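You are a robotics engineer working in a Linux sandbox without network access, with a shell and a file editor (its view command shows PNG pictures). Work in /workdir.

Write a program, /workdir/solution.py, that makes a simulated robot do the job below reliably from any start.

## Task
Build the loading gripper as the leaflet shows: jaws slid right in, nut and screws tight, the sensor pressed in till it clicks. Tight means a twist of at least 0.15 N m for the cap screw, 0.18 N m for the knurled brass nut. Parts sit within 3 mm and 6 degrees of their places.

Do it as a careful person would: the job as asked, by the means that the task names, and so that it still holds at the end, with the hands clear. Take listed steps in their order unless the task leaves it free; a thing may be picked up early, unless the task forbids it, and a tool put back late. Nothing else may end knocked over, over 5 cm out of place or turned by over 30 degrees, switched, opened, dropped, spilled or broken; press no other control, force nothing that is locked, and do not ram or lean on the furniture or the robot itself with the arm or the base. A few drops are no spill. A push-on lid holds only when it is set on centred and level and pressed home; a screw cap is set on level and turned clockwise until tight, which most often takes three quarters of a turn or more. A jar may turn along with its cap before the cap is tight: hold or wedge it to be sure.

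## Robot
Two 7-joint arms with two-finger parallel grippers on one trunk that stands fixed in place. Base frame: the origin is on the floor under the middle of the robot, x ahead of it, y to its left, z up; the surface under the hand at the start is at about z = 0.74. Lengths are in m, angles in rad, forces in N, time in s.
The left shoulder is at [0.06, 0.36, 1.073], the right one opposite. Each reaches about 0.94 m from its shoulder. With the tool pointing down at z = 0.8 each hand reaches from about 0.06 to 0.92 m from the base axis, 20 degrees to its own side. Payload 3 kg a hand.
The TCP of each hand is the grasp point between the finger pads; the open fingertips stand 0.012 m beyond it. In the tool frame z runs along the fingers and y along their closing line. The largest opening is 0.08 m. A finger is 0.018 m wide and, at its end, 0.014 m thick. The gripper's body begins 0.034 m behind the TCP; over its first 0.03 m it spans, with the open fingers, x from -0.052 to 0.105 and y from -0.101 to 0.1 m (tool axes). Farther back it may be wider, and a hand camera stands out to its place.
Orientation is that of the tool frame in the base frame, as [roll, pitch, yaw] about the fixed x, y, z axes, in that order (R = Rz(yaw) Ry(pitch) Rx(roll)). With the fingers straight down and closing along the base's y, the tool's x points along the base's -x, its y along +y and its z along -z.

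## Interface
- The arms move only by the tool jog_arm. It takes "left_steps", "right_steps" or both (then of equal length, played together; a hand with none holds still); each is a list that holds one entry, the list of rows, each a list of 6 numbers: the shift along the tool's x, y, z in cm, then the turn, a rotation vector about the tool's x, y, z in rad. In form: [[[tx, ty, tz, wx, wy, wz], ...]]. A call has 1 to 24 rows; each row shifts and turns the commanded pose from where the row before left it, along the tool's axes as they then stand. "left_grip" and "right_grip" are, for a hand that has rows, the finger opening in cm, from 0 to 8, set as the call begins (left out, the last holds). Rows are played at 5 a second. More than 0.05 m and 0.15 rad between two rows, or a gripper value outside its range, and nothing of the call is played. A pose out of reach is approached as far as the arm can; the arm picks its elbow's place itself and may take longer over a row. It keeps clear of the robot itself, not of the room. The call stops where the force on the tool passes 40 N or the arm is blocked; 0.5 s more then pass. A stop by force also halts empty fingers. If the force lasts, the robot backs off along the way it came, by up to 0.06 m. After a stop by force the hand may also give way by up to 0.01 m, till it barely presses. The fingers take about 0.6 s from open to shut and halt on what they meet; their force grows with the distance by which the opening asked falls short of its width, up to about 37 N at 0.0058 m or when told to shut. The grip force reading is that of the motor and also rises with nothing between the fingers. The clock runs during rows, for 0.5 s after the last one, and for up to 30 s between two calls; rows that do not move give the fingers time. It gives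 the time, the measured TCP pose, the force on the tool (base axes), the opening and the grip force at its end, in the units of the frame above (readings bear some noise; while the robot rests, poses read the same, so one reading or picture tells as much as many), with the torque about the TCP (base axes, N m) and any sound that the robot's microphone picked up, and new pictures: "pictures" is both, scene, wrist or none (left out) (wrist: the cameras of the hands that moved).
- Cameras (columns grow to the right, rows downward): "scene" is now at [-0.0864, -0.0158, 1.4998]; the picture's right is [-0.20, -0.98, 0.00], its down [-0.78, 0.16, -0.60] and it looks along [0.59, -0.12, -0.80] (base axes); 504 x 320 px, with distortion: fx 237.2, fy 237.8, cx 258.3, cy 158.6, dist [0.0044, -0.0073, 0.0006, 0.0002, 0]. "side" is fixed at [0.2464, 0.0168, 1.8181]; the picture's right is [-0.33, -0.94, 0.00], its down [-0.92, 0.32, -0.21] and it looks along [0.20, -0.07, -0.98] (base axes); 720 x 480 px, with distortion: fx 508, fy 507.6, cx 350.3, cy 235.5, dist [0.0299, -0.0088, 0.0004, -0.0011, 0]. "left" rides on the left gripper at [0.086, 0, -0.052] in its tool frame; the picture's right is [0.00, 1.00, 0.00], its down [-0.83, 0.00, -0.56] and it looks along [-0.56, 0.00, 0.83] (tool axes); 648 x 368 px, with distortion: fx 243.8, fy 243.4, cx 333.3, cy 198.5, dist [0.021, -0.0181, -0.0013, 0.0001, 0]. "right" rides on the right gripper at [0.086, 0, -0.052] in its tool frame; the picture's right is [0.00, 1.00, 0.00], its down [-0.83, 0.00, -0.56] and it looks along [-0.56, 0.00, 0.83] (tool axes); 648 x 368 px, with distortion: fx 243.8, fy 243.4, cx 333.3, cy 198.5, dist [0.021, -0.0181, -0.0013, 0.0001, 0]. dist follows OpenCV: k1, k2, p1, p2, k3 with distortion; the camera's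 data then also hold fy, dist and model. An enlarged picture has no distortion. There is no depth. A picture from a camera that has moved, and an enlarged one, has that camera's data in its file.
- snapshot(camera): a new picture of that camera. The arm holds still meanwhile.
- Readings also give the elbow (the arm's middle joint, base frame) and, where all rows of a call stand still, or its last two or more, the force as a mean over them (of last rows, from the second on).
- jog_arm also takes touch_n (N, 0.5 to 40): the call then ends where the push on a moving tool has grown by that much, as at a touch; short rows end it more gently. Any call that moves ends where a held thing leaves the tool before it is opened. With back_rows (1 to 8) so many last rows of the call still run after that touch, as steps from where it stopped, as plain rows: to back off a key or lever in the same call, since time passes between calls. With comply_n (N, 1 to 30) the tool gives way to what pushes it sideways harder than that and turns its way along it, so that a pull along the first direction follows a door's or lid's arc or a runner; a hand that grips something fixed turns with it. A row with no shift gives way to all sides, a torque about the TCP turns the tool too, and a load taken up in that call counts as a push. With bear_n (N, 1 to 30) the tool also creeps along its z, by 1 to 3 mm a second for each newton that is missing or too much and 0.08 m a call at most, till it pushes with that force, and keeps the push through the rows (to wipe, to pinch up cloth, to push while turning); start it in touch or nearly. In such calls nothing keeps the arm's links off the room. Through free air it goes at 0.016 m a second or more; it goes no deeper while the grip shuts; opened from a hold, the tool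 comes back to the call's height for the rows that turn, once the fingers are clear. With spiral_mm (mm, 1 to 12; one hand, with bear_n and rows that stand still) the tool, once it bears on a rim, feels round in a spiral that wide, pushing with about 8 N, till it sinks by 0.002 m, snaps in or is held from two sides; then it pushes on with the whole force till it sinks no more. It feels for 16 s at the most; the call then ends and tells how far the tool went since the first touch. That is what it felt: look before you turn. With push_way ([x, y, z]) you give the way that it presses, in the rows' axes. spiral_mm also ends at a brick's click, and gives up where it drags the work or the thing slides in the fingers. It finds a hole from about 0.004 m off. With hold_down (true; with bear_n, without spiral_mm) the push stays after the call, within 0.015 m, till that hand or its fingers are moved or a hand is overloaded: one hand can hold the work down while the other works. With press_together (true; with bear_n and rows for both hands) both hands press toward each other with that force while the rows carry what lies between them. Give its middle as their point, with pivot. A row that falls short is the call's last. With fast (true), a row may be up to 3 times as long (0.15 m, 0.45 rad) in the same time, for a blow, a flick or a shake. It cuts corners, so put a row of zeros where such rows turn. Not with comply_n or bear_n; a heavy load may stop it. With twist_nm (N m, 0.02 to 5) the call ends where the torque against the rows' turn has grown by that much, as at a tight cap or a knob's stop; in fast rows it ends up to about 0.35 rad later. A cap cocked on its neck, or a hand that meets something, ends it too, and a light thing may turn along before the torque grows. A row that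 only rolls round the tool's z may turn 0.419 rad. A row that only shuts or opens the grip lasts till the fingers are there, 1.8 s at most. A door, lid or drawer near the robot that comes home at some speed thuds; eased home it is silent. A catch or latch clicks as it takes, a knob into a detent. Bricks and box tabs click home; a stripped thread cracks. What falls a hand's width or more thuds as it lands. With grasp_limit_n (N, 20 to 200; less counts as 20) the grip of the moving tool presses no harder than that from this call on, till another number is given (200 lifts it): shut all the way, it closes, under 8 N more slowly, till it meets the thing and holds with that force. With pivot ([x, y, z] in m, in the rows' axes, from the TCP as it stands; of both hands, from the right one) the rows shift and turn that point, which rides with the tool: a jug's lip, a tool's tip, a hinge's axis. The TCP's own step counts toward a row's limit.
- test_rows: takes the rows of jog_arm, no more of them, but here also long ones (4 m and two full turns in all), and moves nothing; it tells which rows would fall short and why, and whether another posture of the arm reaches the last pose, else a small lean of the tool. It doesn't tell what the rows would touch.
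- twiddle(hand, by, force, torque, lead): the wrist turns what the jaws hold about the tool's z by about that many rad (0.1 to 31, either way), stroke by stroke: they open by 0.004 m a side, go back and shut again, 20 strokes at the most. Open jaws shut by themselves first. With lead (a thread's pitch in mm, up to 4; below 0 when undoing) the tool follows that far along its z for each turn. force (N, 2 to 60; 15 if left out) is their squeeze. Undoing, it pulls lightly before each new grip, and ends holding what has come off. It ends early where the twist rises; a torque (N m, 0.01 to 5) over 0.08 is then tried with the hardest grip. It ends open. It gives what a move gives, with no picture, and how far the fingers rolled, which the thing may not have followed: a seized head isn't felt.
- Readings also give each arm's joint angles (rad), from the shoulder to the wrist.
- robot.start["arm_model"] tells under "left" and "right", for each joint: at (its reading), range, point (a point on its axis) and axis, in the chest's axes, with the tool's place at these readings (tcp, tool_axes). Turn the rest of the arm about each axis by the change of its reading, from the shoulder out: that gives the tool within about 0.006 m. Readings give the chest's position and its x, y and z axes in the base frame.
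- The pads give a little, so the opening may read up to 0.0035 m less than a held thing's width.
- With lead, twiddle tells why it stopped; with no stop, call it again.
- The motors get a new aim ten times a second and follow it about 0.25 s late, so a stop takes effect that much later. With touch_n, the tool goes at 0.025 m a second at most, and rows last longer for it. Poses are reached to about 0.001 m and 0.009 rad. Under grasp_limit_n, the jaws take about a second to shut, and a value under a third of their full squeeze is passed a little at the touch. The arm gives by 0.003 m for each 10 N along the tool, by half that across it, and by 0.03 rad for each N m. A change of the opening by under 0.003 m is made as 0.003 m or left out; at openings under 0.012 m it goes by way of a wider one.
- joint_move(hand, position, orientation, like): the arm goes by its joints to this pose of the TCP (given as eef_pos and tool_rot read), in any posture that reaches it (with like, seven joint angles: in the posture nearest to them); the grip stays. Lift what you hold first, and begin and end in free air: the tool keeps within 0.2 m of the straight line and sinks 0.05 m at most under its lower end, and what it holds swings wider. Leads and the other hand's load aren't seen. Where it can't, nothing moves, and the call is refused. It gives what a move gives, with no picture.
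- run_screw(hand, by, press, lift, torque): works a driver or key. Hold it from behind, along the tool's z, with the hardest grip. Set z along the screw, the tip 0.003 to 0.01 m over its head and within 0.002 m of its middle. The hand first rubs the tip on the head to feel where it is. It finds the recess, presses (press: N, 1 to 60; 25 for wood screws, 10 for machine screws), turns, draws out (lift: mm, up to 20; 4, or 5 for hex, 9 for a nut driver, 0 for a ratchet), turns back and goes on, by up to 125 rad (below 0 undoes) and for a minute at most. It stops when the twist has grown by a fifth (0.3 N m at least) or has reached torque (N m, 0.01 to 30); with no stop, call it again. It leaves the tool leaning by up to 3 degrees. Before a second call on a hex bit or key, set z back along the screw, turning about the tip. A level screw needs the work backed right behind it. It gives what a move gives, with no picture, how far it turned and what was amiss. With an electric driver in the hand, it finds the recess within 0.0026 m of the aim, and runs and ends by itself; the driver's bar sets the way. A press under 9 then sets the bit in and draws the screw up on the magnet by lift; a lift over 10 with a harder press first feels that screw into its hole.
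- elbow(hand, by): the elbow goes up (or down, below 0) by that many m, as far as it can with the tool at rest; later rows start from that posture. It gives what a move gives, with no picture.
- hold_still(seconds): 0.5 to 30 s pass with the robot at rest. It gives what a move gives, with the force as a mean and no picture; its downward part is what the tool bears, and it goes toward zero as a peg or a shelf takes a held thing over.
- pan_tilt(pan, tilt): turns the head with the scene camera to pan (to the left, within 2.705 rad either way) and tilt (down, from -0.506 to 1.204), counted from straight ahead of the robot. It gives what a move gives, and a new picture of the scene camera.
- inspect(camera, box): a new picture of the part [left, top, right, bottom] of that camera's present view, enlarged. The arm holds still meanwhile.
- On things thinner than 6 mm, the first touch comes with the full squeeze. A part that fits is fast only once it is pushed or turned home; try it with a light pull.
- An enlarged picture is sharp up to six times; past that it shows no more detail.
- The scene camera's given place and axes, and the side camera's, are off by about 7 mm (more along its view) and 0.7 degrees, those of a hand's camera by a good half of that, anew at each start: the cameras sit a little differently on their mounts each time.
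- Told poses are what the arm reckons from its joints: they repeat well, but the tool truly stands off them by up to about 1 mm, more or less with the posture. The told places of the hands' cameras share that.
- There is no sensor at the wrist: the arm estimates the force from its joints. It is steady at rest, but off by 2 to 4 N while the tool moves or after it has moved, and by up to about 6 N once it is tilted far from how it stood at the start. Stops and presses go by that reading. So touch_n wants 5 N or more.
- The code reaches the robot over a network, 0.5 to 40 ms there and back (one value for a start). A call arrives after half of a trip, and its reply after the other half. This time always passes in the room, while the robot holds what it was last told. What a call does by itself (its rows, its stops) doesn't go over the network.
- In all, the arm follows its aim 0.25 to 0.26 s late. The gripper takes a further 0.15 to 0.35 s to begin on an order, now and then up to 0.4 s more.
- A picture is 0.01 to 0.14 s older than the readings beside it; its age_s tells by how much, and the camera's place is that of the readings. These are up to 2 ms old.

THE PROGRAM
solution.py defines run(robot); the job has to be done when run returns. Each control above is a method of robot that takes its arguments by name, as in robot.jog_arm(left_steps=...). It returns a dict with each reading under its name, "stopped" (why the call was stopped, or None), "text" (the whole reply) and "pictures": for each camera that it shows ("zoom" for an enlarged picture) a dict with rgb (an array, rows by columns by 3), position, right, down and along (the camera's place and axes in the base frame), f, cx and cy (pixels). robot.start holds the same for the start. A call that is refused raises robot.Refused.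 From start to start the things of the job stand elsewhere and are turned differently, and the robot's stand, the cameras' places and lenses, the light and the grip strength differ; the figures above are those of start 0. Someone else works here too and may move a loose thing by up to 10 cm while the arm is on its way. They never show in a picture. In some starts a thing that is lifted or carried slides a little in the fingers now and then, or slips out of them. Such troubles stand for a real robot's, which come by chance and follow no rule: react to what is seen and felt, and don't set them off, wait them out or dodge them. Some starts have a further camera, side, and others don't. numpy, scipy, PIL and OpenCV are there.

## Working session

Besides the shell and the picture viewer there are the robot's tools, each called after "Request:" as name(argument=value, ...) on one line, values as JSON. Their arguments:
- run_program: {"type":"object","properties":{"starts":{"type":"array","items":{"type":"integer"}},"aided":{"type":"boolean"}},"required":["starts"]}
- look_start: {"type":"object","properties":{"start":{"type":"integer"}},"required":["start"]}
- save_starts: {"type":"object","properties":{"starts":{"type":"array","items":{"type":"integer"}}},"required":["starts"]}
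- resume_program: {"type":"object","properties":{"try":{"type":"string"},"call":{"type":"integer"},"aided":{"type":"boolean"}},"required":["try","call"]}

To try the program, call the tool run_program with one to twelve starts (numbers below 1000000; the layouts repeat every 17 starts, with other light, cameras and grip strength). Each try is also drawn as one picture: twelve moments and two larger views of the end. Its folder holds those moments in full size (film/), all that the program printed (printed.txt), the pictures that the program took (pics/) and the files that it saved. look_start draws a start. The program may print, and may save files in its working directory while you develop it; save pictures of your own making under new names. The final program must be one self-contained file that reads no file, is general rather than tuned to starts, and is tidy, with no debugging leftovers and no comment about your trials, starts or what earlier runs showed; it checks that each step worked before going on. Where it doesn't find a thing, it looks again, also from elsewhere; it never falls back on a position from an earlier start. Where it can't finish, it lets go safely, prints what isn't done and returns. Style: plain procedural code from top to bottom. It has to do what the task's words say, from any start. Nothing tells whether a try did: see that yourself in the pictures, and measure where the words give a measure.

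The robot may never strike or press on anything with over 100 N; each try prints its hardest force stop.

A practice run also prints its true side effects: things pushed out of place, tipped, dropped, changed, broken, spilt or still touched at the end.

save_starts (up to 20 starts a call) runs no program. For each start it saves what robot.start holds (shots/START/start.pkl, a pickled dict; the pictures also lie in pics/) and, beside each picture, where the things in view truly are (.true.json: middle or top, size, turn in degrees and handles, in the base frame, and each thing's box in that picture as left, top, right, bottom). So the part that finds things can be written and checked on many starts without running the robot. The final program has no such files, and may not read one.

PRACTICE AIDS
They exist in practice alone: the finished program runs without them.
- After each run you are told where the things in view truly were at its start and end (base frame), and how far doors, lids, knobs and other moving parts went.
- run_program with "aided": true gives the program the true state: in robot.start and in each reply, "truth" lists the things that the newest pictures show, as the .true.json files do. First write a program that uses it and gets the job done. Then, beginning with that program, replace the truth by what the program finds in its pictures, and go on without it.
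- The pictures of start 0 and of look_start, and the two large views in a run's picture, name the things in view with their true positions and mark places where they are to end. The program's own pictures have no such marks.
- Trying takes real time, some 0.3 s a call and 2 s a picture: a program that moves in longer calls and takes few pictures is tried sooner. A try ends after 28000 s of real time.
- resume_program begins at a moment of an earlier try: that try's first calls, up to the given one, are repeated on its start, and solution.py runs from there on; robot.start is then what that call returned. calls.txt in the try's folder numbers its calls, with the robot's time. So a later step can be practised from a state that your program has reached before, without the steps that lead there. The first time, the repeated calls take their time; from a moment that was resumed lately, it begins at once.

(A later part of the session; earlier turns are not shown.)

```bash
cd /workdir && cat src/45*.py src/50*.py src/55*.py
```

```text
# ---------------------------------------------------------------- keeping clear of things
# The room is a relief in cells of 1 mm, widened by each of the margins; the hand is a cloud of points.

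MARGINS = (1, 3, 6, 14)
RELIEF_CORNER, RELIEF_SIZE = np.array([0.0, -0.9]), (1400, 1800)
HAND_BOXES = [((-22, 22), (-104, 104), (-66, -32)), ((-30, 30), (-104, 104), (-102, -66)), ((-55, -28), (-18, 18), (-84, -44)),
              ((68, 109), (-17, 17), (-84, -46)), ((30, 80), (-17, 17), (-96, -66)), ((-44, 44), (-44, 44), (-200, -102)),
              ((-25, 25), (44, 92), (-152, -108))]


def finger_boxes(inner, outer):
    """The space that the fingers take between two openings (m), in mm."""
    near, far = inner / 2 / MM, outer / 2 / MM
    return [box for side in (-1, 1) for box in (((-9, 9), sorted((side * near, side * (far + 14.5))), (-6, 12)),
                                                ((-11, 11), sorted((side * (near + 6), side * (far + 27))), (-34, -6)))]


def box_points(boxes, step):
    clouds = []
    for box in boxes:
        grid = np.stack(np.meshgrid(*(np.linspace(a, b, int((b - a) / step) + 2) for a, b in box)), -1).reshape(-1, 3)
        clouds.append(grid[(np.isclose(grid, np.min(box, 1)) | np.isclose(grid, np.max(box, 1))).any(1)] * MM)
    return np.vstack(clouds)


PALM_POINTS = np.vstack([box_points(HAND_BOXES[:5], 10), box_points(HAND_BOXES[5:], 22)])


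def hand_solid(view):
    """The hand as a thing that hides others in its own camera's picture."""
    shape = new_shape()
    for box in finger_boxes(view['opening'], view['opening'] + 2 * MM) + HAND_BOXES[:1]:
        add_box(shape, *box, 'black')
    return finish(shape), view['tool']


def relief_patch(thing):
    """The thing's corner cell and its heights over the table in tenths of a mm."""
    if thing.get('patch', (None,))[0] is not thing['pose']:
        shape, pose = SHAPES[thing['kind']], thing['pose']
        spread = (apply(pose, shape['corners'])[:, :2] - RELIEF_CORNER) / MM
        low, high = np.maximum(spread.min(0).astype(int), 0), np.minimum(spread.max(0).astype(int) + 2, RELIEF_SIZE)
        cells = np.stack(np.meshgrid(*map(np.arange, low, high), indexing='ij'), -1) * MM + RELIEF_CORNER - pose[:2, 3]
        heights = np.zeros(cells.shape[:2])
        for solid in shape['solids']:
            normals = solid['planes'][:, :3] @ pose[:3, :3].T
            rise = np.where(np.abs(normals[:, 2]) < 1e-6, 1e-6, normals[:, 2])
            levels = -(cells @ normals[:, :2].T + solid['planes'][:, 3]) / rise
            top, bottom = levels[..., rise > 0].min(-1), levels[..., rise < 0].max(-1)
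            heights = np.maximum(heights, np.where(top >= bottom, top + pose[2, 3] - state['table'], 0))
        thing['patch'] = (pose, low, np.uint16(heights / MM * 10))
    return thing['patch'][1:]


def relief(without=None):
    heights = np.zeros(RELIEF_SIZE, np.uint16)
    for thing in state['things']:
        if thing is not without and thing['at'] != 'hand':
            (i, j), patch = relief_patch(thing)
            window = heights[i:i + patch.shape[0], j:j + patch.shape[1]]
            np.maximum(window, patch, out=window)
    return [cv2.dilate(heights, cv2.getStructuringElement(cv2.MORPH_ELLIPSE, (2 * m + 1, 2 * m + 1))) for m in MARGINS]


def headroom(reliefs, points):
    """How far the lowest of each row of points stays over each of the reliefs."""
    i, j = np.moveaxis(np.clip(np.rint((points[..., :2] - RELIEF_CORNER) / MM).astype(int), 0, np.array(RELIEF_SIZE) - 1), -1, 0)
    return np.stack([(points[..., 2] - state['table'] - heights[i, j] * (MM / 10)).min(-1) for heights in reliefs], -1)


def carried(poses, points):
    return points @ poses[:, :3, :3].transpose(0, 2, 1) + poses[:, None, :3, 3]


def arm_points(hand, joints):
    """Points round the wrist and under the forearm."""
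    places = chain(hand, joints)[2]
    balls = np.stack([places[:, 6], places[:, 5], (2 * places[:, 5] + places[:, 3]) / 3], 1)
    around = 0.07 * unit(np.array([(x, y, z) for x in (-1, 0, 1) for y in (-1, 0, 1) for z in (-1, 0)], float))
    return (balls[:, :, None] + around).reshape(len(joints), -1, 3)


def clear_between(hand, start, end, reliefs):
    """Whether hand, arm and load keep well clear on the way from one posture to another."""
    joints = np.linspace(start, end, 3 + int(np.abs(end - start).max() / 0.04))
    cloud = [PALM_POINTS, box_points(finger_boxes(0, 0.08), 10)]
    if hand in state['held']:
        thing, hold = state['held'][hand]
        cloud.append(apply(hold, SHAPES[thing['kind']]['corners']))
    points = np.concatenate([carried(chain(hand, joints)[0], np.vstack(cloud)), arm_points(hand, joints)], 1)
    room = headroom(reliefs[-1:], points)[:, 0]
    return room.min() >= min(20 * MM, room[0] - 2 * MM, room[-1] - 2 * MM) and room[len(room) // 2] > 8 * MM


def parking(hand):
    return shift(0.36, 0.47 * SIDE[hand], state['table'] + 0.34) @ DOWN


def travel(hand, pose, joints=None):
    """Takes the hand to a pose in free air, over whatever is in the way. The other hand makes room."""
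    other = HANDS[hand == 'left']
    if not np.allclose(pose, parking(hand)) and np.linalg.norm(gap(tool(other), parking(other))[:3]) > 0.05:
        travel(other, parking(other))
    joints, margin = postures(hand, pose[None], None if joints is None else joints[None])
    if margin[0] < 0:
        raise Trouble(f'the {hand} hand cannot reach there')
    reliefs, here, now = relief(), tool(hand), reading(hand, 'joint angles')
    routes = [[]]
    for height, back in ((0.21, 0), (0.28, 0), (0.35, 0), (0.35, 0.12)):
        first, last = (shift(-back, 0, max(0, state['table'] + height - end[2, 3])) @ end for end in (here, pose))
        routes += [[(first, now)], [(last, joints[0])], [(first, now), (last, joints[0])]]
    for route in sorted(routes, key=len):
        stops = [(stop, *postures(hand, stop[None], seed[None])) for stop, seed in route] + [(pose, joints, margin)]
        path = [now] + [angles[0] for _, angles, _ in stops]
        if all(m[0] >= 0 for _, _, m in stops) and all(clear_between(hand, a, b, reliefs) for a, b in zip(path, path[1:])):
            for stop, angles, _ in stops:
                joint_move(hand, stop, angles[0])
            return
    raise Trouble(f'the {hand} hand has no clear way there')


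# ---------------------------------------------------------------- looking round

WIDE = (130, 35, 535, 265)
SURVEY = [('left', 0.66, 0.25, 12), ('left', 0.47, 0.25, 22), ('right', 0.47, -0.25, 22), ('right', 0.66, -0.25, 12),
          ('right', 0.6, 0.0, 18)]
SECOND_SURVEY = [('left', 0.42, 0.05, 24), ('left', 0.7, 0.1, 25), ('left', 0.56, 0.42, 22), ('right', 0.72, -0.1, 25),
                 ('right', 0.56, -0.42, 22), ('right', 0.38, -0.15, 20)]


def things_of(*kinds, at=None):
    return [thing for thing in state['things'] if thing['kind'] in kinds and at in (None, thing['at'])]


def pose_of(kind):
    return things_of(kind)[0]['pose']


def forget(thing):
    """Notes a thing as lost, with all that stands in it."""
    inside = [other for other in state['things'] if other['at'] == thing['kind']]
    kinds = ['stand with key'] if thing['kind'] == 'stand' and inside else [one['kind'] for one in [thing] + inside]
    state['things'] = [other for other in state['things'] if other is not thing and other['at'] != thing['kind']]
    state['lost'] += [{'kind': kind, 'near': middle_of(thing)} for kind in kinds]


def missing():
    return [kind for kind in KINDS if any(lost['kind'] == kind for lost in state['lost'])]


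def screens(view, *without):
    """All that may hide something in this picture, but for the given things."""
    if 'fingers' not in view:
        view['fingers'] = hand_solid(view)
    return [view['fingers']] + [(SHAPES[thing['kind']], where(thing, view)) for thing in state['things']
                                if not any(thing is one for one in without)]


def where(thing, view):
    """The thing's pose; if the picture's hand holds it, as it was when the picture was taken."""
    held = state['held'].get(view['hand'])
    return view['tool'] @ held[1] if held and held[0] is thing else thing['pose']


def overview(stations):
    views = []
    for hand, x, y, pitch in stations:
        try:
            travel(hand, shift(x, y, state['table'] + 0.37) @ turn(Y * pitch * DEG) @ DOWN)
            views.append(photograph(hand, WIDE))
        except Trouble as trouble:
            print(f'One view is left out: {trouble}.')
            state['aim'] = {hand: tool(hand) for hand in HANDS}
    return views


def calibrate(hand, chuck):
    """Looks at the body from several sides and finds from that how the camera sits on the hand."""
    shape, views = SHAPES['chuck'], []
    facing = np.arctan2(chuck['pose'][1, 3] - 0.36 * SIDE[hand], chuck['pose'][0, 3])
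    for yaw, tilt, back, up in ((-75, 0, 0, 0.14), (20, 30, 0.04, 0.2), (30, 0, 0, 0.12), (115, 0, 0, 0.14), (160, -18, 0.05, 0.15)):
        pose = shift(*chuck['pose'][:3, 3]) @ turn(Z * facing) @ shift(-back, 0, up) @ turn(-Z * SIDE[hand] * yaw * DEG) \
            @ turn(Y * tilt * DEG) @ DOWN
        if postures(hand, pose[None])[1][0] > 0.05:
            travel(hand, pose)
            view = zoom_on(hand, apply(chuck['pose'], shape['corners'][shape['corners'][:, 2] >= 0]), 2 * MM)
            others = screens(view, chuck)
            seen = fit_pose(view, shape, chuck['pose'], [6 * MM] * 3 + [0.015] * 3, others, 9 * MM)[0]
            seen, share = fit_pose(view, shape, seen, [3 * MM] * 3 + [0.01] * 3, others, 2 * MM)
            if share > 0.4:
                views.append((view, inv(view['camera']) @ seen @ shift(z=15 * MM)))
    if len(views) < 3:
        raise Trouble(f'the {hand} hand sees too little of the body')
    mount, body = state['mount'][hand], placed(chuck['pose'], [*chuck['pose'][:2, 3], state['table'] + CHUCK_FLOOR])

    def misses(x):
        return np.concatenate([gap(body @ nudge(x[:6]) @ shift(z=15 * MM), view['tool'] @ mount @ nudge(x[6:]) @ seen)
                               / ([0.2 * MM] * 3 + [0.002] * 3) for view, seen in views]
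                              + [x / [20 * MM, 20 * MM, 0.7 * MM, 0.004, 0.004, 0.05, 4 * MM, 4 * MM, 4 * MM, 0.01, 0.01, 0.01]])
    x = least_squares(misses, np.zeros(12), loss='soft_l1', x_scale=1e-3).x
    note('calibrate', hand, x / MM, misses(x)[:-12].reshape(-1, 6).std(0), len(views))
    state['mount'][hand], chuck['pose'] = mount @ nudge(x[6:]), body @ nudge(x[:6])
    return [view for view, _ in views]


def adopt(finds):
    """Takes the best of these finds for things, as long as one of their kind is lost."""
    for find in sorted(finds, key=lambda find: -find['score']):
        near = np.linalg.norm((middle_of(find) - pose_of('chuck')[:3, 3])[:2]) < 0.7
        apart = all(overlap(find, thing) < 0.15 or find['at'] == thing['kind'] for thing in state['things'] if thing['at'] != 'hand')
        if near and apart and find['kind'] in missing():
            note('found', find['kind'], middle_of(find), round(heading(find['pose']) / DEG), round(find['score'], 2))
            state['lost'].pop([lost['kind'] for lost in state['lost']].index(find['kind']))
            state['things'].append(find)
            if find['kind'] == 'stand with key':
                find['kind'], state['key at first'] = 'stand', raised(find['pose'], KEY_SEAT * MM)
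                state['things'].append({'kind': 'key', 'pose': state['key at first'], 'at': 'stand'})


def take_stock(views, any_face=False):
    """Finds the things that are missing, the bigger and plainer kinds first."""
    for kinds in (['rack', 'stand with key', 'key', 'finger'], ['buffer', 'ring', 'nut', 'star', 'stand'], ['sensor', 'jaw'], ['screw']):
        kinds, finds = [kind for kind in kinds if kind in missing()], []
        for view in views if kinds else ():
            finds += [find for find in search(view, kinds, screens(view), any_face) if find['kind'] in kinds]
            for rack in things_of('rack') if {'sensor', 'screw'} & set(kinds) else ():
                finds += [find for find in search_rack(view, rack['pose'], screens(view)) if find['kind'] in kinds]
        adopt(finds)


def stations_round(point):
    """Places from which to see what lies round this point."""
    x, y = np.clip(point[:2], (0.36, -0.55), (0.78, 0.55))
    near, far = HANDS if y > 0 else HANDS[::-1]
    return [(near, x, y, 20), (far if abs(y) < 0.2 else near, x - 0.05, y - 0.12 * SIDE[near], 20), (near, x - 0.08, y + 0.1 * SIDE[near], 10)]


def look_again(thoroughly):
    """Looks for the lost things where they last were and, if asked, everywhere else."""
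    stations = [station for lost in state['lost'] if lost['near'] is not None for station in stations_round(lost['near'])]
    for lost in state['lost']:
        lost['near'] = None
    for station in stations + (SECOND_SURVEY + SURVEY) * thoroughly:
        if state['lost']:
            views = overview([station])
            take_stock(views, any_face=True)
            keep(f'look{state["calls"]}', views)


def survey():
    """Finds the body, calibrates the cameras on it, and finds everything else."""
    views, finds = [], []
    for stations in (SURVEY, SECOND_SURVEY):
        if not finds:
            views += overview(stations)
            finds = [find for view in views for find in search(view, ['chuck'], [])]
    if not finds:
        raise Trouble('the body is nowhere to be seen')
    chuck = dict(max(finds, key=lambda find: find['score']), at='fixed')
    leaflet = {'kind': 'leaflet', 'pose': find_leaflet(views, chuck['pose']), 'at': 'fixed'}
    state['things'] = [chuck, leaflet]
    close = calibrate('right', chuck) + calibrate('left', chuck)
    for view in views + close:
        view['camera'] = view['tool'] @ state['mount'][view['hand']]
    holder = find_holder(views[-1:] + close, chuck['pose'])
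    state['things'] += [{'kind': kind, 'pose': holder, 'at': 'fixed'} for kind in ('holder', 'plate')]
    state['lost'] = [lost for lost in state['lost'] if lost['kind'] != 'chuck']
    keep('survey', (views, close))
    take_stock(views)
    take_stock(views, any_face=True)
    look_again(thoroughly=True)


# ---------------------------------------------------------------- choosing hand and grip

# Ways to hold each kind: a point on it (mm), the closing line, the width there (mm), the angles (degrees) about that line
# at which the hand may come, the places on the pads (x, z in mm) for that point, and a cost.
LEANS, ALL_ROUND = (0, -15, 15, -30, 30, -45, 45), range(-180, 180, 15)
DEEP, TIP = [(0, 4), (0, 7)], [(0, 7), (-4.5, 7.5), (4.5, 7.5)]
HOLDS = {'ring': [((0, 0, 17), Y, 32, LEANS, DEEP, 0), ((0, 0, 12), Y, 32, range(-60, 61, 15), DEEP, 0.5)],
         'buffer': [((0, 0, 7.5), Y, 26, range(-60, 61, 15), [(0, 5.5)] + TIP, 0)],
         'nut': [((0, 0, 6.5), Y, 26.6, range(-60, 61, 15), TIP, 0)],
         'star': [((0, 0, 9.5), Y, 24, (0,), [(0, 8)], 0), ((0, 0, 10), Y, 24, LEANS[1:5], [(-4, 9), (4, 9)], 1.5),
                  ((30, 0, 2.5), Y, 9.6, ALL_ROUND, [(0, 10), (-7, 10), (7, 10)], 2)],
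         'jaw': [((0, 0, 22), Y, 18.1, LEANS, [(0, 6)] + TIP[1:], 0), ((12, 0, 22), Y, 18.1, LEANS, [(0, 6)] + TIP[1:], 0.4),
                 ((-12, 0, 22), Y, 18.1, LEANS[:1], [(0, 6)], 0.8), ((0, 0, 15), X, 52, ALL_ROUND, TIP, 1)],
         'finger': [((-21.5, 0, 36), Y, 22, range(-75, 76, 15), DEEP[:1], 0), ((4, 0, 5.5), Y, 22, LEANS, TIP, 0.5),
                    ((-21.5, 0, 18), Y, 22, ALL_ROUND, TIP, 1), ((-3, 0, 5), X, 46, ALL_ROUND, TIP, 1)],
         'screw': [((0, 0, 21), Y, 13, np.arange(-180, 180, 7.5), [(0, 9), (-3, 9), (3, 9), (-5, 9), (5, 9)], 0),
                   ((0, 0, 12.8), (-0.164, 0, 0.986), 26.2, LEANS[:5], [(0, 8.7), (-5, 9.5), (5, 9.5)], 1)],
         'sensor': [((0, 0, 37), Y, 16, np.arange(-112.5, 113, 7.5), [(0, 3)] + TIP, 0),
                    ((0, 0, 23), Z, 46, LEANS[:5], [(0, 7), (-5, 8), (5, 8)], 1.5)],
         'key': [((0, 0, 95.4), Y, 17.8, (0,), [(0, 3)], 0), ((0, 0, 95.4), X, 71.6, range(-90, 91, 15), [(0, 5.5), (0, 8)], 3),
                 ((0, 0, 66), X, 5.9, ALL_ROUND, TIP + [(-5, 9), (5, 9)], 4), ((16, 0, 95.4), Z, 19.6, ALL_ROUND, [(0, 5.5)], 2),
                 ((-16, 0, 95.4), Z, 19.6, ALL_ROUND, [(0, 5.5)], 2)]}
PLAY = 5 * MM  # between each open finger and the thing
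SPINS = [turn(Z * angle * DEG) for angle in range(0, 360, 15)]


def grip_table(grips):
    return dict(zip(('pose', 'width', 'cost'), map(np.array, zip(*grips))))


def make_grips(kind):
    """Tool poses in the thing's axes that leave the thing itself clear of the hand."""
    grips, shape = [], SHAPES[kind]
    cloud = np.vstack([shape['edges'][:, :3], shape['corners']])
    for point, line, width, angles, spots, cost in HOLDS[kind]:
        line = unit(np.array(line, float))
        square = -Z if abs(line[2]) < 0.5 else np.cross(line, Y)
        boxes = np.array(finger_boxes((width + 0.7) * MM, width * MM + 2 * PLAY) + HAND_BOXES) * MM
        for angle in angles:
            for closing in (line, -line):
                axes, coming = shift(*np.array(point) * MM), apply(turn(line * angle * DEG), square)
                axes[:3, :3] = np.c_[np.cross(closing, coming), closing, coming]
                for x, z in spots:
                    pose = axes @ shift(-x * MM, 0, -z * MM)
                    local = apply(inv(pose), cloud)[:, None]
                    if not ((local > boxes[..., 0]) & (local < boxes[..., 1])).all(2).any():
                        grips.append((pose, width * MM, cost + 0.05 * abs(x) + 0.03 * z))
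    return grip_table(grips)


GRIPS = {kind: make_grips(kind) for kind in HOLDS}


def alike(kind, pose):
    """All the poses in which the thing looks and works the same."""
    period = KINDS[kind][2]
    if period:
        return [pose @ turn(Z * angle * DEG) for angle in range(0, 360, period)]
    if abs(pose[2, 2]) < 0.9:
        pose = pose @ turn(Z * np.arctan2(pose[2, 1], pose[2, 0]))
    flipped = [pose @ shift(z=2 * SHAPES[kind]['middle'][2]) @ turn(X * np.pi)] if kind in ('ring', 'buffer', 'nut') else []
    return [one @ spin for one in [pose] + flipped for spin in SPINS]


def site(poses, lifts=(0,), **more):
    """A place where a thing is taken or left.

    lifts: heights over it (mm) at which the thing may be let go; sweep: other poses, relative to the thing's, that the hand
    passes there; centred: whether the thing's axis has to be the tool's; on: the thing that takes it;
    entry: how far it goes into or over that; at: what it then counts as."""
    return {'poses': np.array(poses), 'lifts': lifts, 'sweep': [np.eye(4)], 'centred': False, 'on': None, **more}


def crowding(poses, widths, reliefs):
    """A cost for how near the hand comes to other things in each pose; endless where it would touch."""
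    costs = np.zeros(len(poses))
    for width in set(widths):
        rows = np.flatnonzero(widths == width)
        fingers = headroom(reliefs, carried(poses[rows], box_points(finger_boxes(width, width + 2 * PLAY), 3))) > 0.45 * MM
        costs[rows] = np.array([np.inf, 2, 0.8, 0.25, 0])[fingers.sum(1)]
    rows = np.flatnonzero(np.isfinite(costs))
    palm = headroom(reliefs[1:], carried(poses[rows], PALM_POINTS))
    costs[rows] += np.where(palm[:, 0] < 0.5 * MM, np.inf, np.clip(1 - palm[:, 1] / (8 * MM), 0, 2) + 0.4 * (palm[:, 2] < 8 * MM))
    return costs


def hover_over(pose):
    return raised(pose, max(0.06, state['table'] + 0.19 - pose[2, 3]))


def rate(grips, place, reliefs, hands=HANDS):
    """For each hand and grip: the cost of holding the thing at that place, the thing's pose then, and the joint angles."""
    count, tools = len(grips['pose']), place['poses'][:, None] @ grips['pose']
    fit = (tools[..., 2, 2] < -np.cos(77 * DEG)) & (np.abs(tools[..., 2, 1]) < 0.2)
    if place['centred']:
        aside = np.linalg.norm(np.cross(grips['pose'][:, :3, 3], grips['pose'][:, :3, 2]), axis=1)
        fit &= (grips['pose'][:, 2, 2] < -np.cos(3 * DEG)) & (aside < 2.5 * MM)
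    ways, rows = np.nonzero(fit)
    poses, costs = place['poses'][ways], np.full(len(rows), np.inf)
    for lift in place['lifts']:
        todo = np.flatnonzero(~np.isfinite(costs))
        poses[todo] = raised(place['poses'][ways[todo]], lift * MM)
        costs[todo] = 0.08 * lift + np.max([crowding(poses[todo] @ step @ grips['pose'][rows[todo]], grips['width'][rows[todo]],
                                                     reliefs) for step in place['sweep']], axis=0)
    tilts = np.arccos(np.clip(-tools[ways, rows, 2, 2], -1, 1))
    costs += grips['cost'][rows] / 2 + 0.5 * tilts + 1.1 * tilts ** 2
    best = {'cost': np.full((2, count), np.inf), 'pose': np.zeros((2, count, 4, 4)), 'joints': np.zeros((2, count, 7)), 'site': place}
    for h, hand in enumerate(HANDS):
        free = np.flatnonzero(np.isfinite(costs))
        if hand not in hands or not len(free):
            continue
        held = grips['pose'][rows[free]]
        joints, margin = postures(hand, poses[free] @ held)
        margin = np.minimum(margin, postures(hand, np.array([*map(hover_over, poses[free] @ held)]), joints, 14)[1])
        swept = joints
        for step in place['sweep'][1:]:
            swept, left = postures(hand, poses[free] @ step @ held, swept, 16)
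            margin = np.minimum(margin, left)
        margin[headroom(reliefs[-1:], arm_points(hand, joints))[:, 0] < 0] = -1
        total = np.where(margin < 0.06, np.inf, costs[free] + 3 * np.maximum(0.45 - margin, 0) + 0.08 * np.abs(joints[:, 6] + 0.8))
        for i in np.argsort(-total):
            best['cost'][h, rows[free[i]]], best['pose'][h, rows[free[i]]] = total[i], poses[free[i]]
            best['joints'][h, rows[free[i]]] = joints[i]
    return best


def stand_site():
    if not things_of('stand'):
        raise Trouble('the key\'s stand is nowhere to be seen')
    pose = placed(state['key at first'], apply(pose_of('stand'), Z * KEY_SEAT * MM))
    return site([pose], (0.5,), on=things_of('stand')[0], at='stand', entry=(40 - KEY_SEAT) * MM)


def upright_sites(thing):
    """The free holes in which the thing can be stood up, to be taken anew."""
    if thing['kind'] == 'key':
        return [stand_site()] if things_of('stand') and thing['at'] != 'stand' else []
    if thing['kind'] not in ('screw', 'sensor') or thing['at'] == 'rack':
        return []
    return [site(alike(thing['kind'], seat), (0.5, 4, 7, 9, 11), on=rack, at='rack', entry=(RACK_TOP * MM + state['table'] - seat[2, 3]))
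            for rack in things_of('rack') for seat in rack_seats(thing['kind'], rack['pose'])
            if all(np.linalg.norm((other['pose'] - seat)[:2, 3]) > 10 * MM for other in things_of('screw', 'sensor', at='rack'))]


def open_spot(aim, radius, reliefs):
    """A place on the table before the body with room for a thing of that radius, near the aim."""
    room = cv2.distanceTransform(np.uint8(reliefs[0] == 0), cv2.DIST_L2, 3) * MM
    grid = np.stack(np.meshgrid(np.arange(-0.19, 0.03, 0.01), np.arange(-0.32, 0.33, 0.01)), -1).reshape(-1, 2) + pose_of('chuck')[:2, 3]
    room = room[tuple(np.int32((grid - RELIEF_CORNER) / MM).T)] - radius
    return grid[np.argmax(np.minimum(room, 0.06) - 0.2 * np.linalg.norm(grid - aim, axis=1))]


def table_sites(thing, pose, reliefs):
    """Open places on the table, in the middle and on the thing's side, with the thing turned every way."""
    kind, sites = thing['kind'], []
    usual = apply(turn(rotvec(pose)), unit(np.array(FACES[kind][0], float)))[2] < -0.98
    for aim in ((0.47, 0), (0.48, 0.22 * np.sign(pose[1, 3]))):
        spot = open_spot(aim, SHAPES[kind]['radius'], reliefs)
        for face in FACES[kind][:1 if usual or kind not in ('jaw', 'finger') else 4]:
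            rest = resting(kind, face)
            for yaw in range(0, max(KINDS[kind][2] if abs(rest[2, 2]) > 0.999 else 360, 1), 60):
                sites.append(site(alike(kind, shift(*spot, state['table']) @ turn(Z * yaw * DEG) @ rest), (0.3,), at='table', entry=0))
    return sites


def leg_to(rating, grips, h, g):
    return {'hand': HANDS[h], 'grip': grips['pose'][g], 'width': grips['width'][g], 'site': rating['site'],
            'to': rating['pose'][h, g], 'to joints': rating['joints'][h, g]}


def plan(thing, goal, effort):
    """The first leg of the cheapest way to the goal, or None. Effort 0: directly; 1: also by way of holes; 2: of the table."""
    kind, reliefs = thing['kind'], relief(thing)
    grips = GRIPS[kind]
    start = rate(grips, site(alike(kind, thing['pose'])), reliefs)
    start['cost'] += [[0.3 * (np.linalg.norm(gap(tool(hand), parking(hand))[:3]) < 0.05)] for hand in HANDS]
    for hand, tried in thing.get('tried', []):
        start['cost'][HANDS.index(hand)] += 1.5 * (np.linalg.norm((grips['pose'] - tried)[:, :3, :3], axis=(1, 2)) < 0.5)
    places = [goal] + (upright_sites(thing) if effort > 0 else []) + (table_sites(thing, thing['pose'], reliefs) if effort > 1 else [])
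    ends, togo = [rate(grips, place, reliefs) for place in places], [0.0] + [np.inf] * (len(places) - 1)
    for _ in range(3):
        togo = [0.0] + [min(np.min(a['cost'] + b['cost']) + 3 + rest for b, rest in zip(ends, togo)) for a in ends[1:]]
    totals = np.array([start['cost'] + end['cost'] + rest for end, rest in zip(ends, togo)])
    i, h, g = np.unravel_index(totals.argmin(), totals.shape)
    if np.isfinite(totals.min()):
        return {**leg_to(ends[i], grips, h, g), 'thing': thing, 'cost': totals.min(), 'from': start['pose'][h, g],
                'from joints': start['joints'][h, g]}


def choose_leg(kind, goal):
    """The first leg for whichever loose thing of this kind is the easiest to bring to the goal."""
    for effort, enough in enumerate((5, 12, np.inf)):
        legs = [plan(thing, goal, effort) for thing in things_of(kind) if thing['at'] != 'fitted']
        leg = min(filter(None, legs), key=lambda leg: leg['cost'], default=None)
        if leg and leg['cost'] < enough:
            note('plan', kind, leg['hand'], 'to', leg['site']['at'], round(leg['cost'], 2), middle_of(leg['thing']),
                 'tilts', [round(np.arccos(min(1, -(leg[e] @ leg['grip'])[2, 2])) / DEG) for e in ('from', 'to')], 'grip', leg['grip'][:3, 3] / MM)
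            return leg
    raise Trouble(f'no hand can take a {kind} to its place')


def onward_leg(hand, goals):
    """The leg for a thing as it sits in the hand: to a goal, else to a place where it can be taken anew; or None."""
    thing, hold = state['held'][hand]
    grips, reliefs = grip_table([(inv(hold), reading(hand, 'width') + 0.5 * MM, 0)]), relief()
    for places in (goals, upright_sites(thing), table_sites(thing, tool(hand) @ hold, reliefs)):
        best = min((rate(grips, place, reliefs, [hand]) for place in places), key=lambda rating: rating['cost'].min(), default=None)
        if best and np.isfinite(best['cost'].min()):
            note('onward', thing['kind'], hand, 'to', best['site']['at'], round(best['cost'].min(), 2))
            return leg_to(best, grips, HANDS.index(hand), 0)


def go_over(poses, height, width=0.0, without=None, **more):
    """Takes the hand that does it most easily to that height over one of these tool poses. Returns the hand and the pose."""
    rating = rate(grip_table([(np.eye(4), width, 0)]), site(poses, **more), relief(without))
    costs = rating['cost'][:, 0] + [0.5 * (np.linalg.norm(gap(tool(hand), parking(hand))[:3]) < 0.05) for hand in HANDS]
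    if not np.isfinite(costs.min()):
        raise Trouble('no hand can get there')
    h = costs.argmin()
    travel(HANDS[h], raised(rating['pose'][h, 0], height), rating['joints'][h, 0])
    return HANDS[h], rating['pose'][h, 0]
```

```bash
cd /workdir && cat src/60*.py
```

```text
# ---------------------------------------------------------------- measuring from near by

def close_up(hand, thing, margin=8 * MM, pose=None):
    return zoom_on(hand, apply(thing['pose'] if pose is None else pose, SHAPES[thing['kind']]['corners']), margin)


def resight_body(hand):
    """Measures the body afresh with this hand's camera; all that sits on it follows."""
    chuck, shape = things_of('chuck')[0], SHAPES['chuck']
    view = zoom_on(hand, apply(chuck['pose'], shape['corners'][shape['corners'][:, 2] >= 0]), 0)
    seen, share = fit_pose(view, shape, chuck['pose'], [1 * MM, 1 * MM, 1 * MM, 1e-5, 1e-5, 0.005], screens(view, chuck), 2.5 * MM)
    note('  body', gap(chuck['pose'], seen) / MM, round(share, 2))
    if share > 0.35:
        change = seen @ inv(chuck['pose'])
        for thing in state['things']:
            if thing['at'] == 'fitted' or thing['kind'] in ('chuck', 'holder', 'plate'):
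                thing['pose'] = change @ thing['pose']
    return seen


def still_there(view, thing):
    shape, others = SHAPES[thing['kind']], screens(view, thing)
    if shown_share(view, shape, thing['pose'], others) < 0.85:
        return True
    starts = (thing['pose'], scan(view, shape, thing['pose'], 7 * MM, others=others)[1])
    return any(likeness(view, shape, settle(view, shape, start, others), others) > 0.25 for start in starts)


def review(hand):
    """Looks whether the loose things near the hand are still where they were."""
    view = photograph(hand, WIDE)
    near = [thing for thing in state['things'] if thing['at'] == 'table' and np.linalg.norm((thing['pose'] - tool(hand))[:2, 3]) < 0.22]
    gone = [thing for thing in near if not still_there(view, thing) and not still_there(close_up(hand, thing, 15 * MM), thing)]
    for thing in gone:
        show(view, SHAPES[thing['kind']], thing['pose'])
        forget(thing)
    if gone:
        raise Trouble(f'the {gone[0]["kind"]} has been moved')


def sight_loose(hand, thing):
    """Measures a loose thing. Returns the move that leads from its old pose to the new."""
    view, shape = close_up(hand, thing), SHAPES[thing['kind']]
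    others = screens(view, thing)
    starts = [thing['pose'], scan(view, shape, thing['pose'], 6 * MM, others=others, coloured=False)[1]]
    poses = [settle(view, shape, settle(view, shape, start, others), others, 1 * MM) for start in starts]
    score, seen = max(((edge_share(view, shape, pose, others), pose) for pose in poses), key=lambda pair: pair[0])
    if abs(seen[2, 2]) > 0.99:
        seen = unspun(thing['kind'], seen, thing['pose'])
    note('  sight', thing['kind'], gap(thing['pose'], seen) / MM, round(score, 2))
    show(view, shape, seen, others)
    if score < 0.35:
        forget(next((base for base in things_of(thing['at'])), thing))
        raise Trouble(f'the {thing["kind"]} is not where it was')
    change, thing['pose'] = seen @ inv(thing['pose']), seen
    return change


def sight_held(hand):
    """Measures how the held thing sits in the fingers."""
    thing, hold = state['held'][hand]
    shape = SHAPES[thing['kind']]
    view = close_up(hand, thing, 7 * MM, tool(hand) @ hold)
    others, pads, pose = screens(view, thing), view['tool'] @ shift(z=7 * MM), view['tool'] @ hold

    def fitted(start):
        seen = fit_pose(view, shape, start, [2 * MM, 0.3 * MM, 2 * MM, 0.01, 0.06, 0.01], others, 1 * MM, pads)[0]
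        return edge_share(view, shape, seen, others) - 8 * np.linalg.norm(gap(pads, seen @ inv(pose) @ pads)[:3]), seen
    score, seen = fitted(pose)
    first = score
    if score < 0.8:
        tried = [scan(view, shape, pads @ turn(Y * angle * DEG) @ inv(pads) @ pose, 9 * MM, pads[:3, [0, 2]].T, others, False)
                 for angle in range(-30, 31, 3)]
        score, seen = max([(score, seen)] + [fitted(start) for start in best_of(tried, 4)], key=lambda pair: pair[0])
    seen = unspun(thing['kind'], seen, pose)
    note('  held', gap(pads, seen @ inv(pose) @ pads) / MM, round(first, 2), round(score, 2), reading(hand, 'width') / MM)
    show(view, shape, seen, others)
    if score < 0.35:
        thing['puts'] = np.inf
        raise Trouble(f'it is not clear how the {thing["kind"]} sits in the fingers')
    state['held'][hand] = (thing, inv(view['tool']) @ seen)


def riders(thing):
    """The jaw, finger and screw that slide in a slot together with this one of them."""
    body = pose_of('chuck')[:3, 3]
    return [other for other in things_of('jaw', 'finger', 'screw', at='fitted')
            if unit((other['pose'][:3, 3] - body)[:2]) @ unit((thing['pose'][:3, 3] - body)[:2]) > 0]


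def sight_slider(hand, thing):
    """Measures a jaw, or the finger on it, wherever along its slot it stands; its riders follow. Returns its pose."""
    group, shape, old = riders(thing), SHAPES[thing['kind']], thing['pose']
    for slides in ([0], range(-12, 25, 3)):
        view = zoom_on(hand, np.vstack([apply(old @ shift(x * MM), shape['corners']) for x in slides]), 5 * MM)
        tried = []
        for x in slides:
            start = old @ shift(x * MM)
            others = screens(view, *group) + [(other, start @ inv(old) @ at) for other, at in solids_of(group) if at is not old]
            seen = fit_pose(view, shape, start, [1 * MM, 1 * MM, 0.3 * MM, 0.002, 0.002, 0.02], others, 2 * MM)[0]
            tried.append((edge_share(view, shape, seen, others), seen))
        score, seen = max(tried, key=lambda pair: pair[0])
        note('  slider', thing['kind'], gap(old, seen) / MM, round(score, 2))
        show(view, shape, seen, others)
        if score > 0.7 and np.linalg.norm(gap(old, seen)[:3]) < 2 * MM:
            break
    if score < 0.4:
        raise Trouble(f'the {thing["kind"]} is not to be seen in its place')
    for rider in group:
        rider['pose'] = levelled(seen, old) @ inv(old) @ rider['pose']
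    return seen


def sight_base(hand, base):
    """Measures the thing that is to take the held one. Returns its pose."""
    if base['at'] in ('fixed', 'fitted'):
        seen = resight_body(hand)
        if base['kind'] != 'holder':
            return seen if base['kind'] == 'chuck' else sight_slider(hand, base)
    view = close_up(hand, base, 5 * MM)
    shape, others, loose = SHAPES[base['kind']], screens(view, base), base['at'] == 'table'
    starts = [base['pose'], scan(view, shape, base['pose'], 5 * MM, others=others, coloured=False)[1]]
    poses = [fit_pose(view, shape, start, [1 * MM, 1 * MM, (1 if loose else 0.3) * MM, 0.002, 0.002, 0.02], others, 2 * MM)[0]
             for start in starts]
    score, seen = max(((edge_share(view, shape, pose, others) - 0.05 * i, pose) for i, pose in enumerate(poses)), key=lambda pair: pair[0])
    note('  base', base['kind'], gap(base['pose'], seen) / MM, round(score, 2))
    show(view, shape, seen, others)
    if score < 0.3:
        if loose:
            forget(base)
        raise Trouble(f'the {base["kind"]} is not where it was')
    base['pose'] = levelled(seen, base['pose'])
    return seen


def sight_fitted(hand, thing):
    """Measures a thing on the body. Returns its pose and how well that agrees with the picture."""
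    resight_body(hand)
    view, shape = close_up(hand, thing, 10 * MM), SHAPES[thing['kind']]
    others, outward = screens(view, thing), unit(np.cross(Z, thing['pose'][:3, 1]))
    starts = [thing['pose'], scan(view, shape, thing['pose'], 9 * MM, (outward, Z), others, False)[1]]
    poses = [unspun(thing['kind'], fit_pose(view, shape, start, [2 * MM] * 3 + [0.01, 0.01, 0.1], others, 2.5 * MM)[0], start)
             for start in starts]
    score, seen = max(((edge_share(view, shape, pose, others) - 0.08 * i, pose) for i, pose in enumerate(poses)), key=lambda pair: pair[0])
    note('  fitted', thing['kind'], gap(thing['pose'], seen) / MM, round(score, 2))
    show(view, shape, seen, others)
    return seen, score


def look_at(thing):
    """Brings a camera to look at a thing on the body from outside. Returns the hand."""
    point = middle_of(thing)
    out = point - pose_of('chuck')[:3, 3]
    yaws = np.arctan2(out[1], out[0]) + np.pi + np.arange(-30, 31, 15) * DEG if np.linalg.norm(out[:2]) > 0.02 else np.arange(12) * 30 * DEG
    height = max(point[2] + 0.08, pose_of('chuck')[2, 3] + 0.115)
    hand = go_over([shift(*point[:2], height) @ turn(Z * yaw) @ DOWN for yaw in yaws], 0, 0.06)[0]
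    if reading(hand, 'width') < 0.055:
        grip(hand, 0.06)
    return hand


def sits(thing, seen, score):
    off = gap(thing['pose'], seen)
    return score > 0.35 and np.linalg.norm(off[:2]) < 2.2 * MM and abs(off[2]) < 2.5 * MM and np.linalg.norm(off[3:]) < 5 * DEG


def confirm(hand, thing):
    """Checks that a thing that has been fitted sits in its place; if not, it counts as loose again."""
    seen, score = sight_fitted(hand, thing)
    if not sits(thing, seen, score):
        seen, score = sight_fitted(look_at(thing), thing)
    if sits(thing, seen, score) or (thing['kind'] == 'jaw' and score > 0.35 and abs(gap(thing['pose'], seen)[2]) < 2.5 * MM):
        thing['pose'] = levelled(seen, thing['pose'])
        return
    thing.update(pose=seen, at='table')
    if score < 0.5:
        forget(thing)
    raise Trouble(f'the {thing["kind"]} does not sit in its place')


# ---------------------------------------------------------------- taking and leaving things

def arrive(hand, target, speed=0.1, **options):
    """A straight move in free air."""
    for _ in range(3):
        reply = move(hand, target, speed, **options)
        if reply['stopped']:
            raise Trouble(f'the {hand} hand met something: {reply["stopped"]}')
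        miss = gap(tool(hand), target)
        note('  arrive', _, miss / MM)
        if np.linalg.norm(miss[:3]) < 1.1 * MM + speed / 100 and np.linalg.norm(miss[3:]) < 0.011:
            return
        state['aim'][hand] = tool(hand)
        options.pop('opening', None)
    if np.linalg.norm(miss[:3]) > 2.5 * MM:
        raise Trouble(f'the {hand} hand cannot get there')


def creep(hand, target, speed, force=8.0):
    """A slow straight move that ends at a touch. Returns how far the hand stayed short of the target.

    The force reading drifts as the arm moves, so a touch counts only if the hand is held up a second time."""
    for _ in range(2):
        reply = move(hand, target, speed, touch_n=force)
        short = np.linalg.norm(gap(tool(hand), target)[:3])
        note('  creep', gap(tool(hand), target) / MM, reading(hand, 'force'), (reply['stopped'] or '')[:60])
        if not reply['stopped'] or short < 2 * MM:
            break
        speed = min(speed, 0.006)
    return short


def grip(hand, opening, squeeze=200):
    jog(hand, [STILL], opening, grasp_limit_n=squeeze)
    return float(reading(hand, 'width'))


def take(leg):
    thing, hand, pose = leg['thing'], leg['hand'], leg['from']
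    thing.setdefault('tried', []).append((hand, leg['grip']))
    travel(hand, hover_over(pose @ leg['grip']), leg['from joints'])
    if reading(hand, 'width') < 0.055:
        grip(hand, 0.06)
    review(hand)
    pose = sight_loose(hand, thing) @ pose
    tip = apply(pose @ leg['grip'], [(x, 0, 12 * MM) for x in (-9 * MM, 9 * MM)])[:, 2].min()
    over = apply(pose, SHAPES[thing['kind']]['corners'])[:, 2].max() + 8 * MM - tip
    arrive(hand, raised(pose @ leg['grip'], over), 0.15, opening=leg['width'] + 2 * PLAY)
    pose = sight_loose(hand, thing) @ pose
    grasp = pose @ leg['grip']
    arrive(hand, raised(grasp, over - 4 * MM), 0.03)
    if creep(hand, raised(grasp, 3 * MM), 0.025) > 2 * MM or creep(hand, grasp, 0.005) > 2 * MM:
        raise Trouble(f'the fingers came down on something by the {thing["kind"]}')
    aside = gap(tool(hand), grasp)[:3] * [1, 0, 1]
    width = grip(hand, 0, 20 if thing['kind'] == 'buffer' else 200)
    note('  grip', width / MM, reading(hand, 'grip_force'), reading(hand, 'force'))
    if not leg['width'] - 4 * MM < width < leg['width'] + 1.5 * MM:
        raise Trouble(f'the fingers missed the {thing["kind"]}')
    state['held'][hand] = (thing, shift(*aside) @ inv(leg['grip']))
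    thing.update(at='hand', puts=0)
    lifted = raised(grasp, 0.02)
    jog(hand, rows_to(state['aim'][hand], lifted, 0.035) + rows_to(lifted, hover_over(grasp), 0.1))
    sight_held(hand)


def let_go(hand, pose, at):
    """Opens the fingers on a thing that then rests at this pose, and draws the hand up."""
    thing = state['held'].pop(hand)[0]
    thing.update(pose=pose, at=at)
    grip(hand, reading(hand, 'width') + 2 * PLAY + 1 * MM)
    move(hand, raised(tool(hand), 0.02), 0.05)
    move(hand, hover_over(tool(hand)), 0.15, opening=0.06)


def has_slid(leg):
    slide = gap(np.eye(4), shift(z=-7 * MM) @ state['held'][leg['hand']][1] @ leg['grip'] @ shift(z=7 * MM))
    return np.linalg.norm(slide[:3]) > 2 * MM or np.linalg.norm(slide[3:]) > 4 * DEG


def bring(leg):
    """Carries the held thing over its place and measures both. Returns the thing's pose for letting go, and at rest."""
    hand, place = leg['hand'], leg['site']
    base = place['on']['pose'] if place['on'] else np.eye(4)
    local, lift = inv(base) @ leg['to'], leg['to'][2, 3] - place['poses'][0][2, 3]
    travel(hand, raised(leg['to'] @ leg['grip'], max(place['entry'] - lift, 0) + place.get('above', 0.045)), leg['to joints'])
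    if place['on']:
        base = sight_base(hand, place['on'])
    else:
        review(hand)
    sight_held(hand)
    if has_slid(leg):
        raise Trouble('it has slid in the fingers')
    return base @ local, raised(base @ local, -lift)


def downward(hand):
    return (-tool(hand)[2, :3]).tolist()


def enter(hand, mouth, depth):
    """Takes the held thing that far into or over what takes it, feeling for the way if it lands on the rim.

    mouth is the tool's pose when the two just meet. Returns the sideways shift that the tool was led by."""
    arrive(hand, raised(mouth, 2.5 * MM), 0.04)
    if creep(hand, raised(mouth, -depth), 0.005, 8) > depth - 2.5 * MM:
        reply = jog(hand, [STILL] * 3, bear_n=9, spiral_mm=3.5, push_way=downward(hand))
        note('  spiral', (tool(hand) - mouth)[:3, 3] / MM, reply['text'].splitlines()[-1])
        if mouth[2, 3] - tool(hand)[2, 3] < 2.5 * MM:
            raise Trouble('it does not go in')
    aside = (tool(hand) - mouth)[:2, 3]
    return shift(*aside * (np.linalg.norm(aside) > 0.7 * MM))


def lower(leg):
    """Sets the held thing down or puts it over or into what takes it."""
    hand, (pose, rest) = leg['hand'], bring(leg)
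    back = inv(state['held'][hand][1])
    mouth, end = raised(rest, leg['site']['entry']) @ back, pose @ back
    way = mouth[2, 3] - end[2, 3]
    if way > 4 * MM:
        end = enter(hand, mouth, min(way, 6 * MM)) @ end
    else:
        arrive(hand, raised(end, 4 * MM), 0.04)
    if way > 12 * MM and creep(hand, raised(end, 3 * MM), 0.02, 12) > 3 * MM:
        raise Trouble('it does not go down')
    if tool(hand)[2, 3] > end[2, 3] + 0.5 * MM and creep(hand, end, 0.005, 8) > 2.5 * MM:
        raise Trouble('it does not go home')
    let_go(hand, rest, leg['site']['at'])


def put_down(hand):
    """Lays the held thing on an open part of the table by touch, however it sits in the fingers."""
    thing, hold = state['held'][hand]
    spot = open_spot((0.47, 0.15 * SIDE[hand]), SHAPES[thing['kind']]['radius'], relief())
    reach = np.linalg.norm(apply(hold, SHAPES[thing['kind']]['corners']), axis=1).max()
    pose = shift(*spot, state['table'] + 13 * MM) @ DOWN
    travel(hand, raised(pose, reach + 0.04))
    creep(hand, pose, 0.012, 6)
    let_go(hand, tool(hand) @ hold, 'table')
    forget(thing)


def lift_clear(hand):
    """Draws a hand straight up from whatever it was doing; it lets go of what does not come along."""
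    state['aim'][hand] = tool(hand)
    thing, hold = state['held'].get(hand, (None, np.eye(4)))
    if min(tool(hand)[2, 3], (tool(hand) @ hold)[2, 3] + 0.03) > state['table'] + 0.165:
        return
    if thing and creep(hand, raised(tool(hand), 0.025), 0.015, 12) > 5 * MM:
        let_go(hand, tool(hand) @ hold, 'table')
        return
    if not thing and reading(hand, 'grip_force') > 10 and reading(hand, 'width') > 2.5 * MM:
        grip(hand, reading(hand, 'width') + 2 * PLAY)
    move(hand, hover_over(tool(hand)), 0.08)


def persist(tries, step, *arguments):
    """Does a step; after a trouble it lifts the hands, looks for what is lost and has another go."""
    for attempt in range(tries):
        try:
            for hand in HANDS if attempt else ():
                lift_clear(hand)
            look_again(thoroughly=False)
            return step(*arguments)
        except Trouble as trouble:
            print(f'Trouble: {trouble}.')
            note('TROUBLE', trouble)
    raise Trouble(f'{tries} goes have failed')


def next_leg(kind, goal):
    """Sees to it that a thing of this kind is in a hand, and returns the leg that it goes next."""
    for hand, (thing, _) in list(state['held'].items()):
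        if thing['puts'] < np.inf:
            sight_held(hand)
            leg = onward_leg(hand, [goal] if thing['puts'] < 3 and thing['kind'] == kind else [])
            if leg and thing['puts'] < 5:
                return leg
        put_down(hand)
    if all(thing['at'] == 'fitted' for thing in things_of(kind)):
        look_again(thoroughly=True)
    if all(thing['at'] == 'fitted' for thing in things_of(kind)):
        raise Trouble(f'a {kind} is nowhere to be seen')
    leg = choose_leg(kind, goal)
    take(leg)
    return next_leg(kind, goal) if has_slid(leg) else leg


def carry(kind, place, put):
    """Takes a thing of this kind to its place, by way of others if it has to be taken anew, and fits it by put."""
    for _ in range(5):
        goal = place()
        leg = next_leg(kind, goal)
        thing = state['held'][leg['hand']][0]
        thing['puts'] += 1
        if leg['site'] is goal:
            put(leg)
            if thing['at'] == 'fitted':
                confirm(leg['hand'], thing)
            thing.update(puts=0, tried=[])
            return thing
        lower(leg)
    raise Trouble(f'the {kind} does not get to its place')
```

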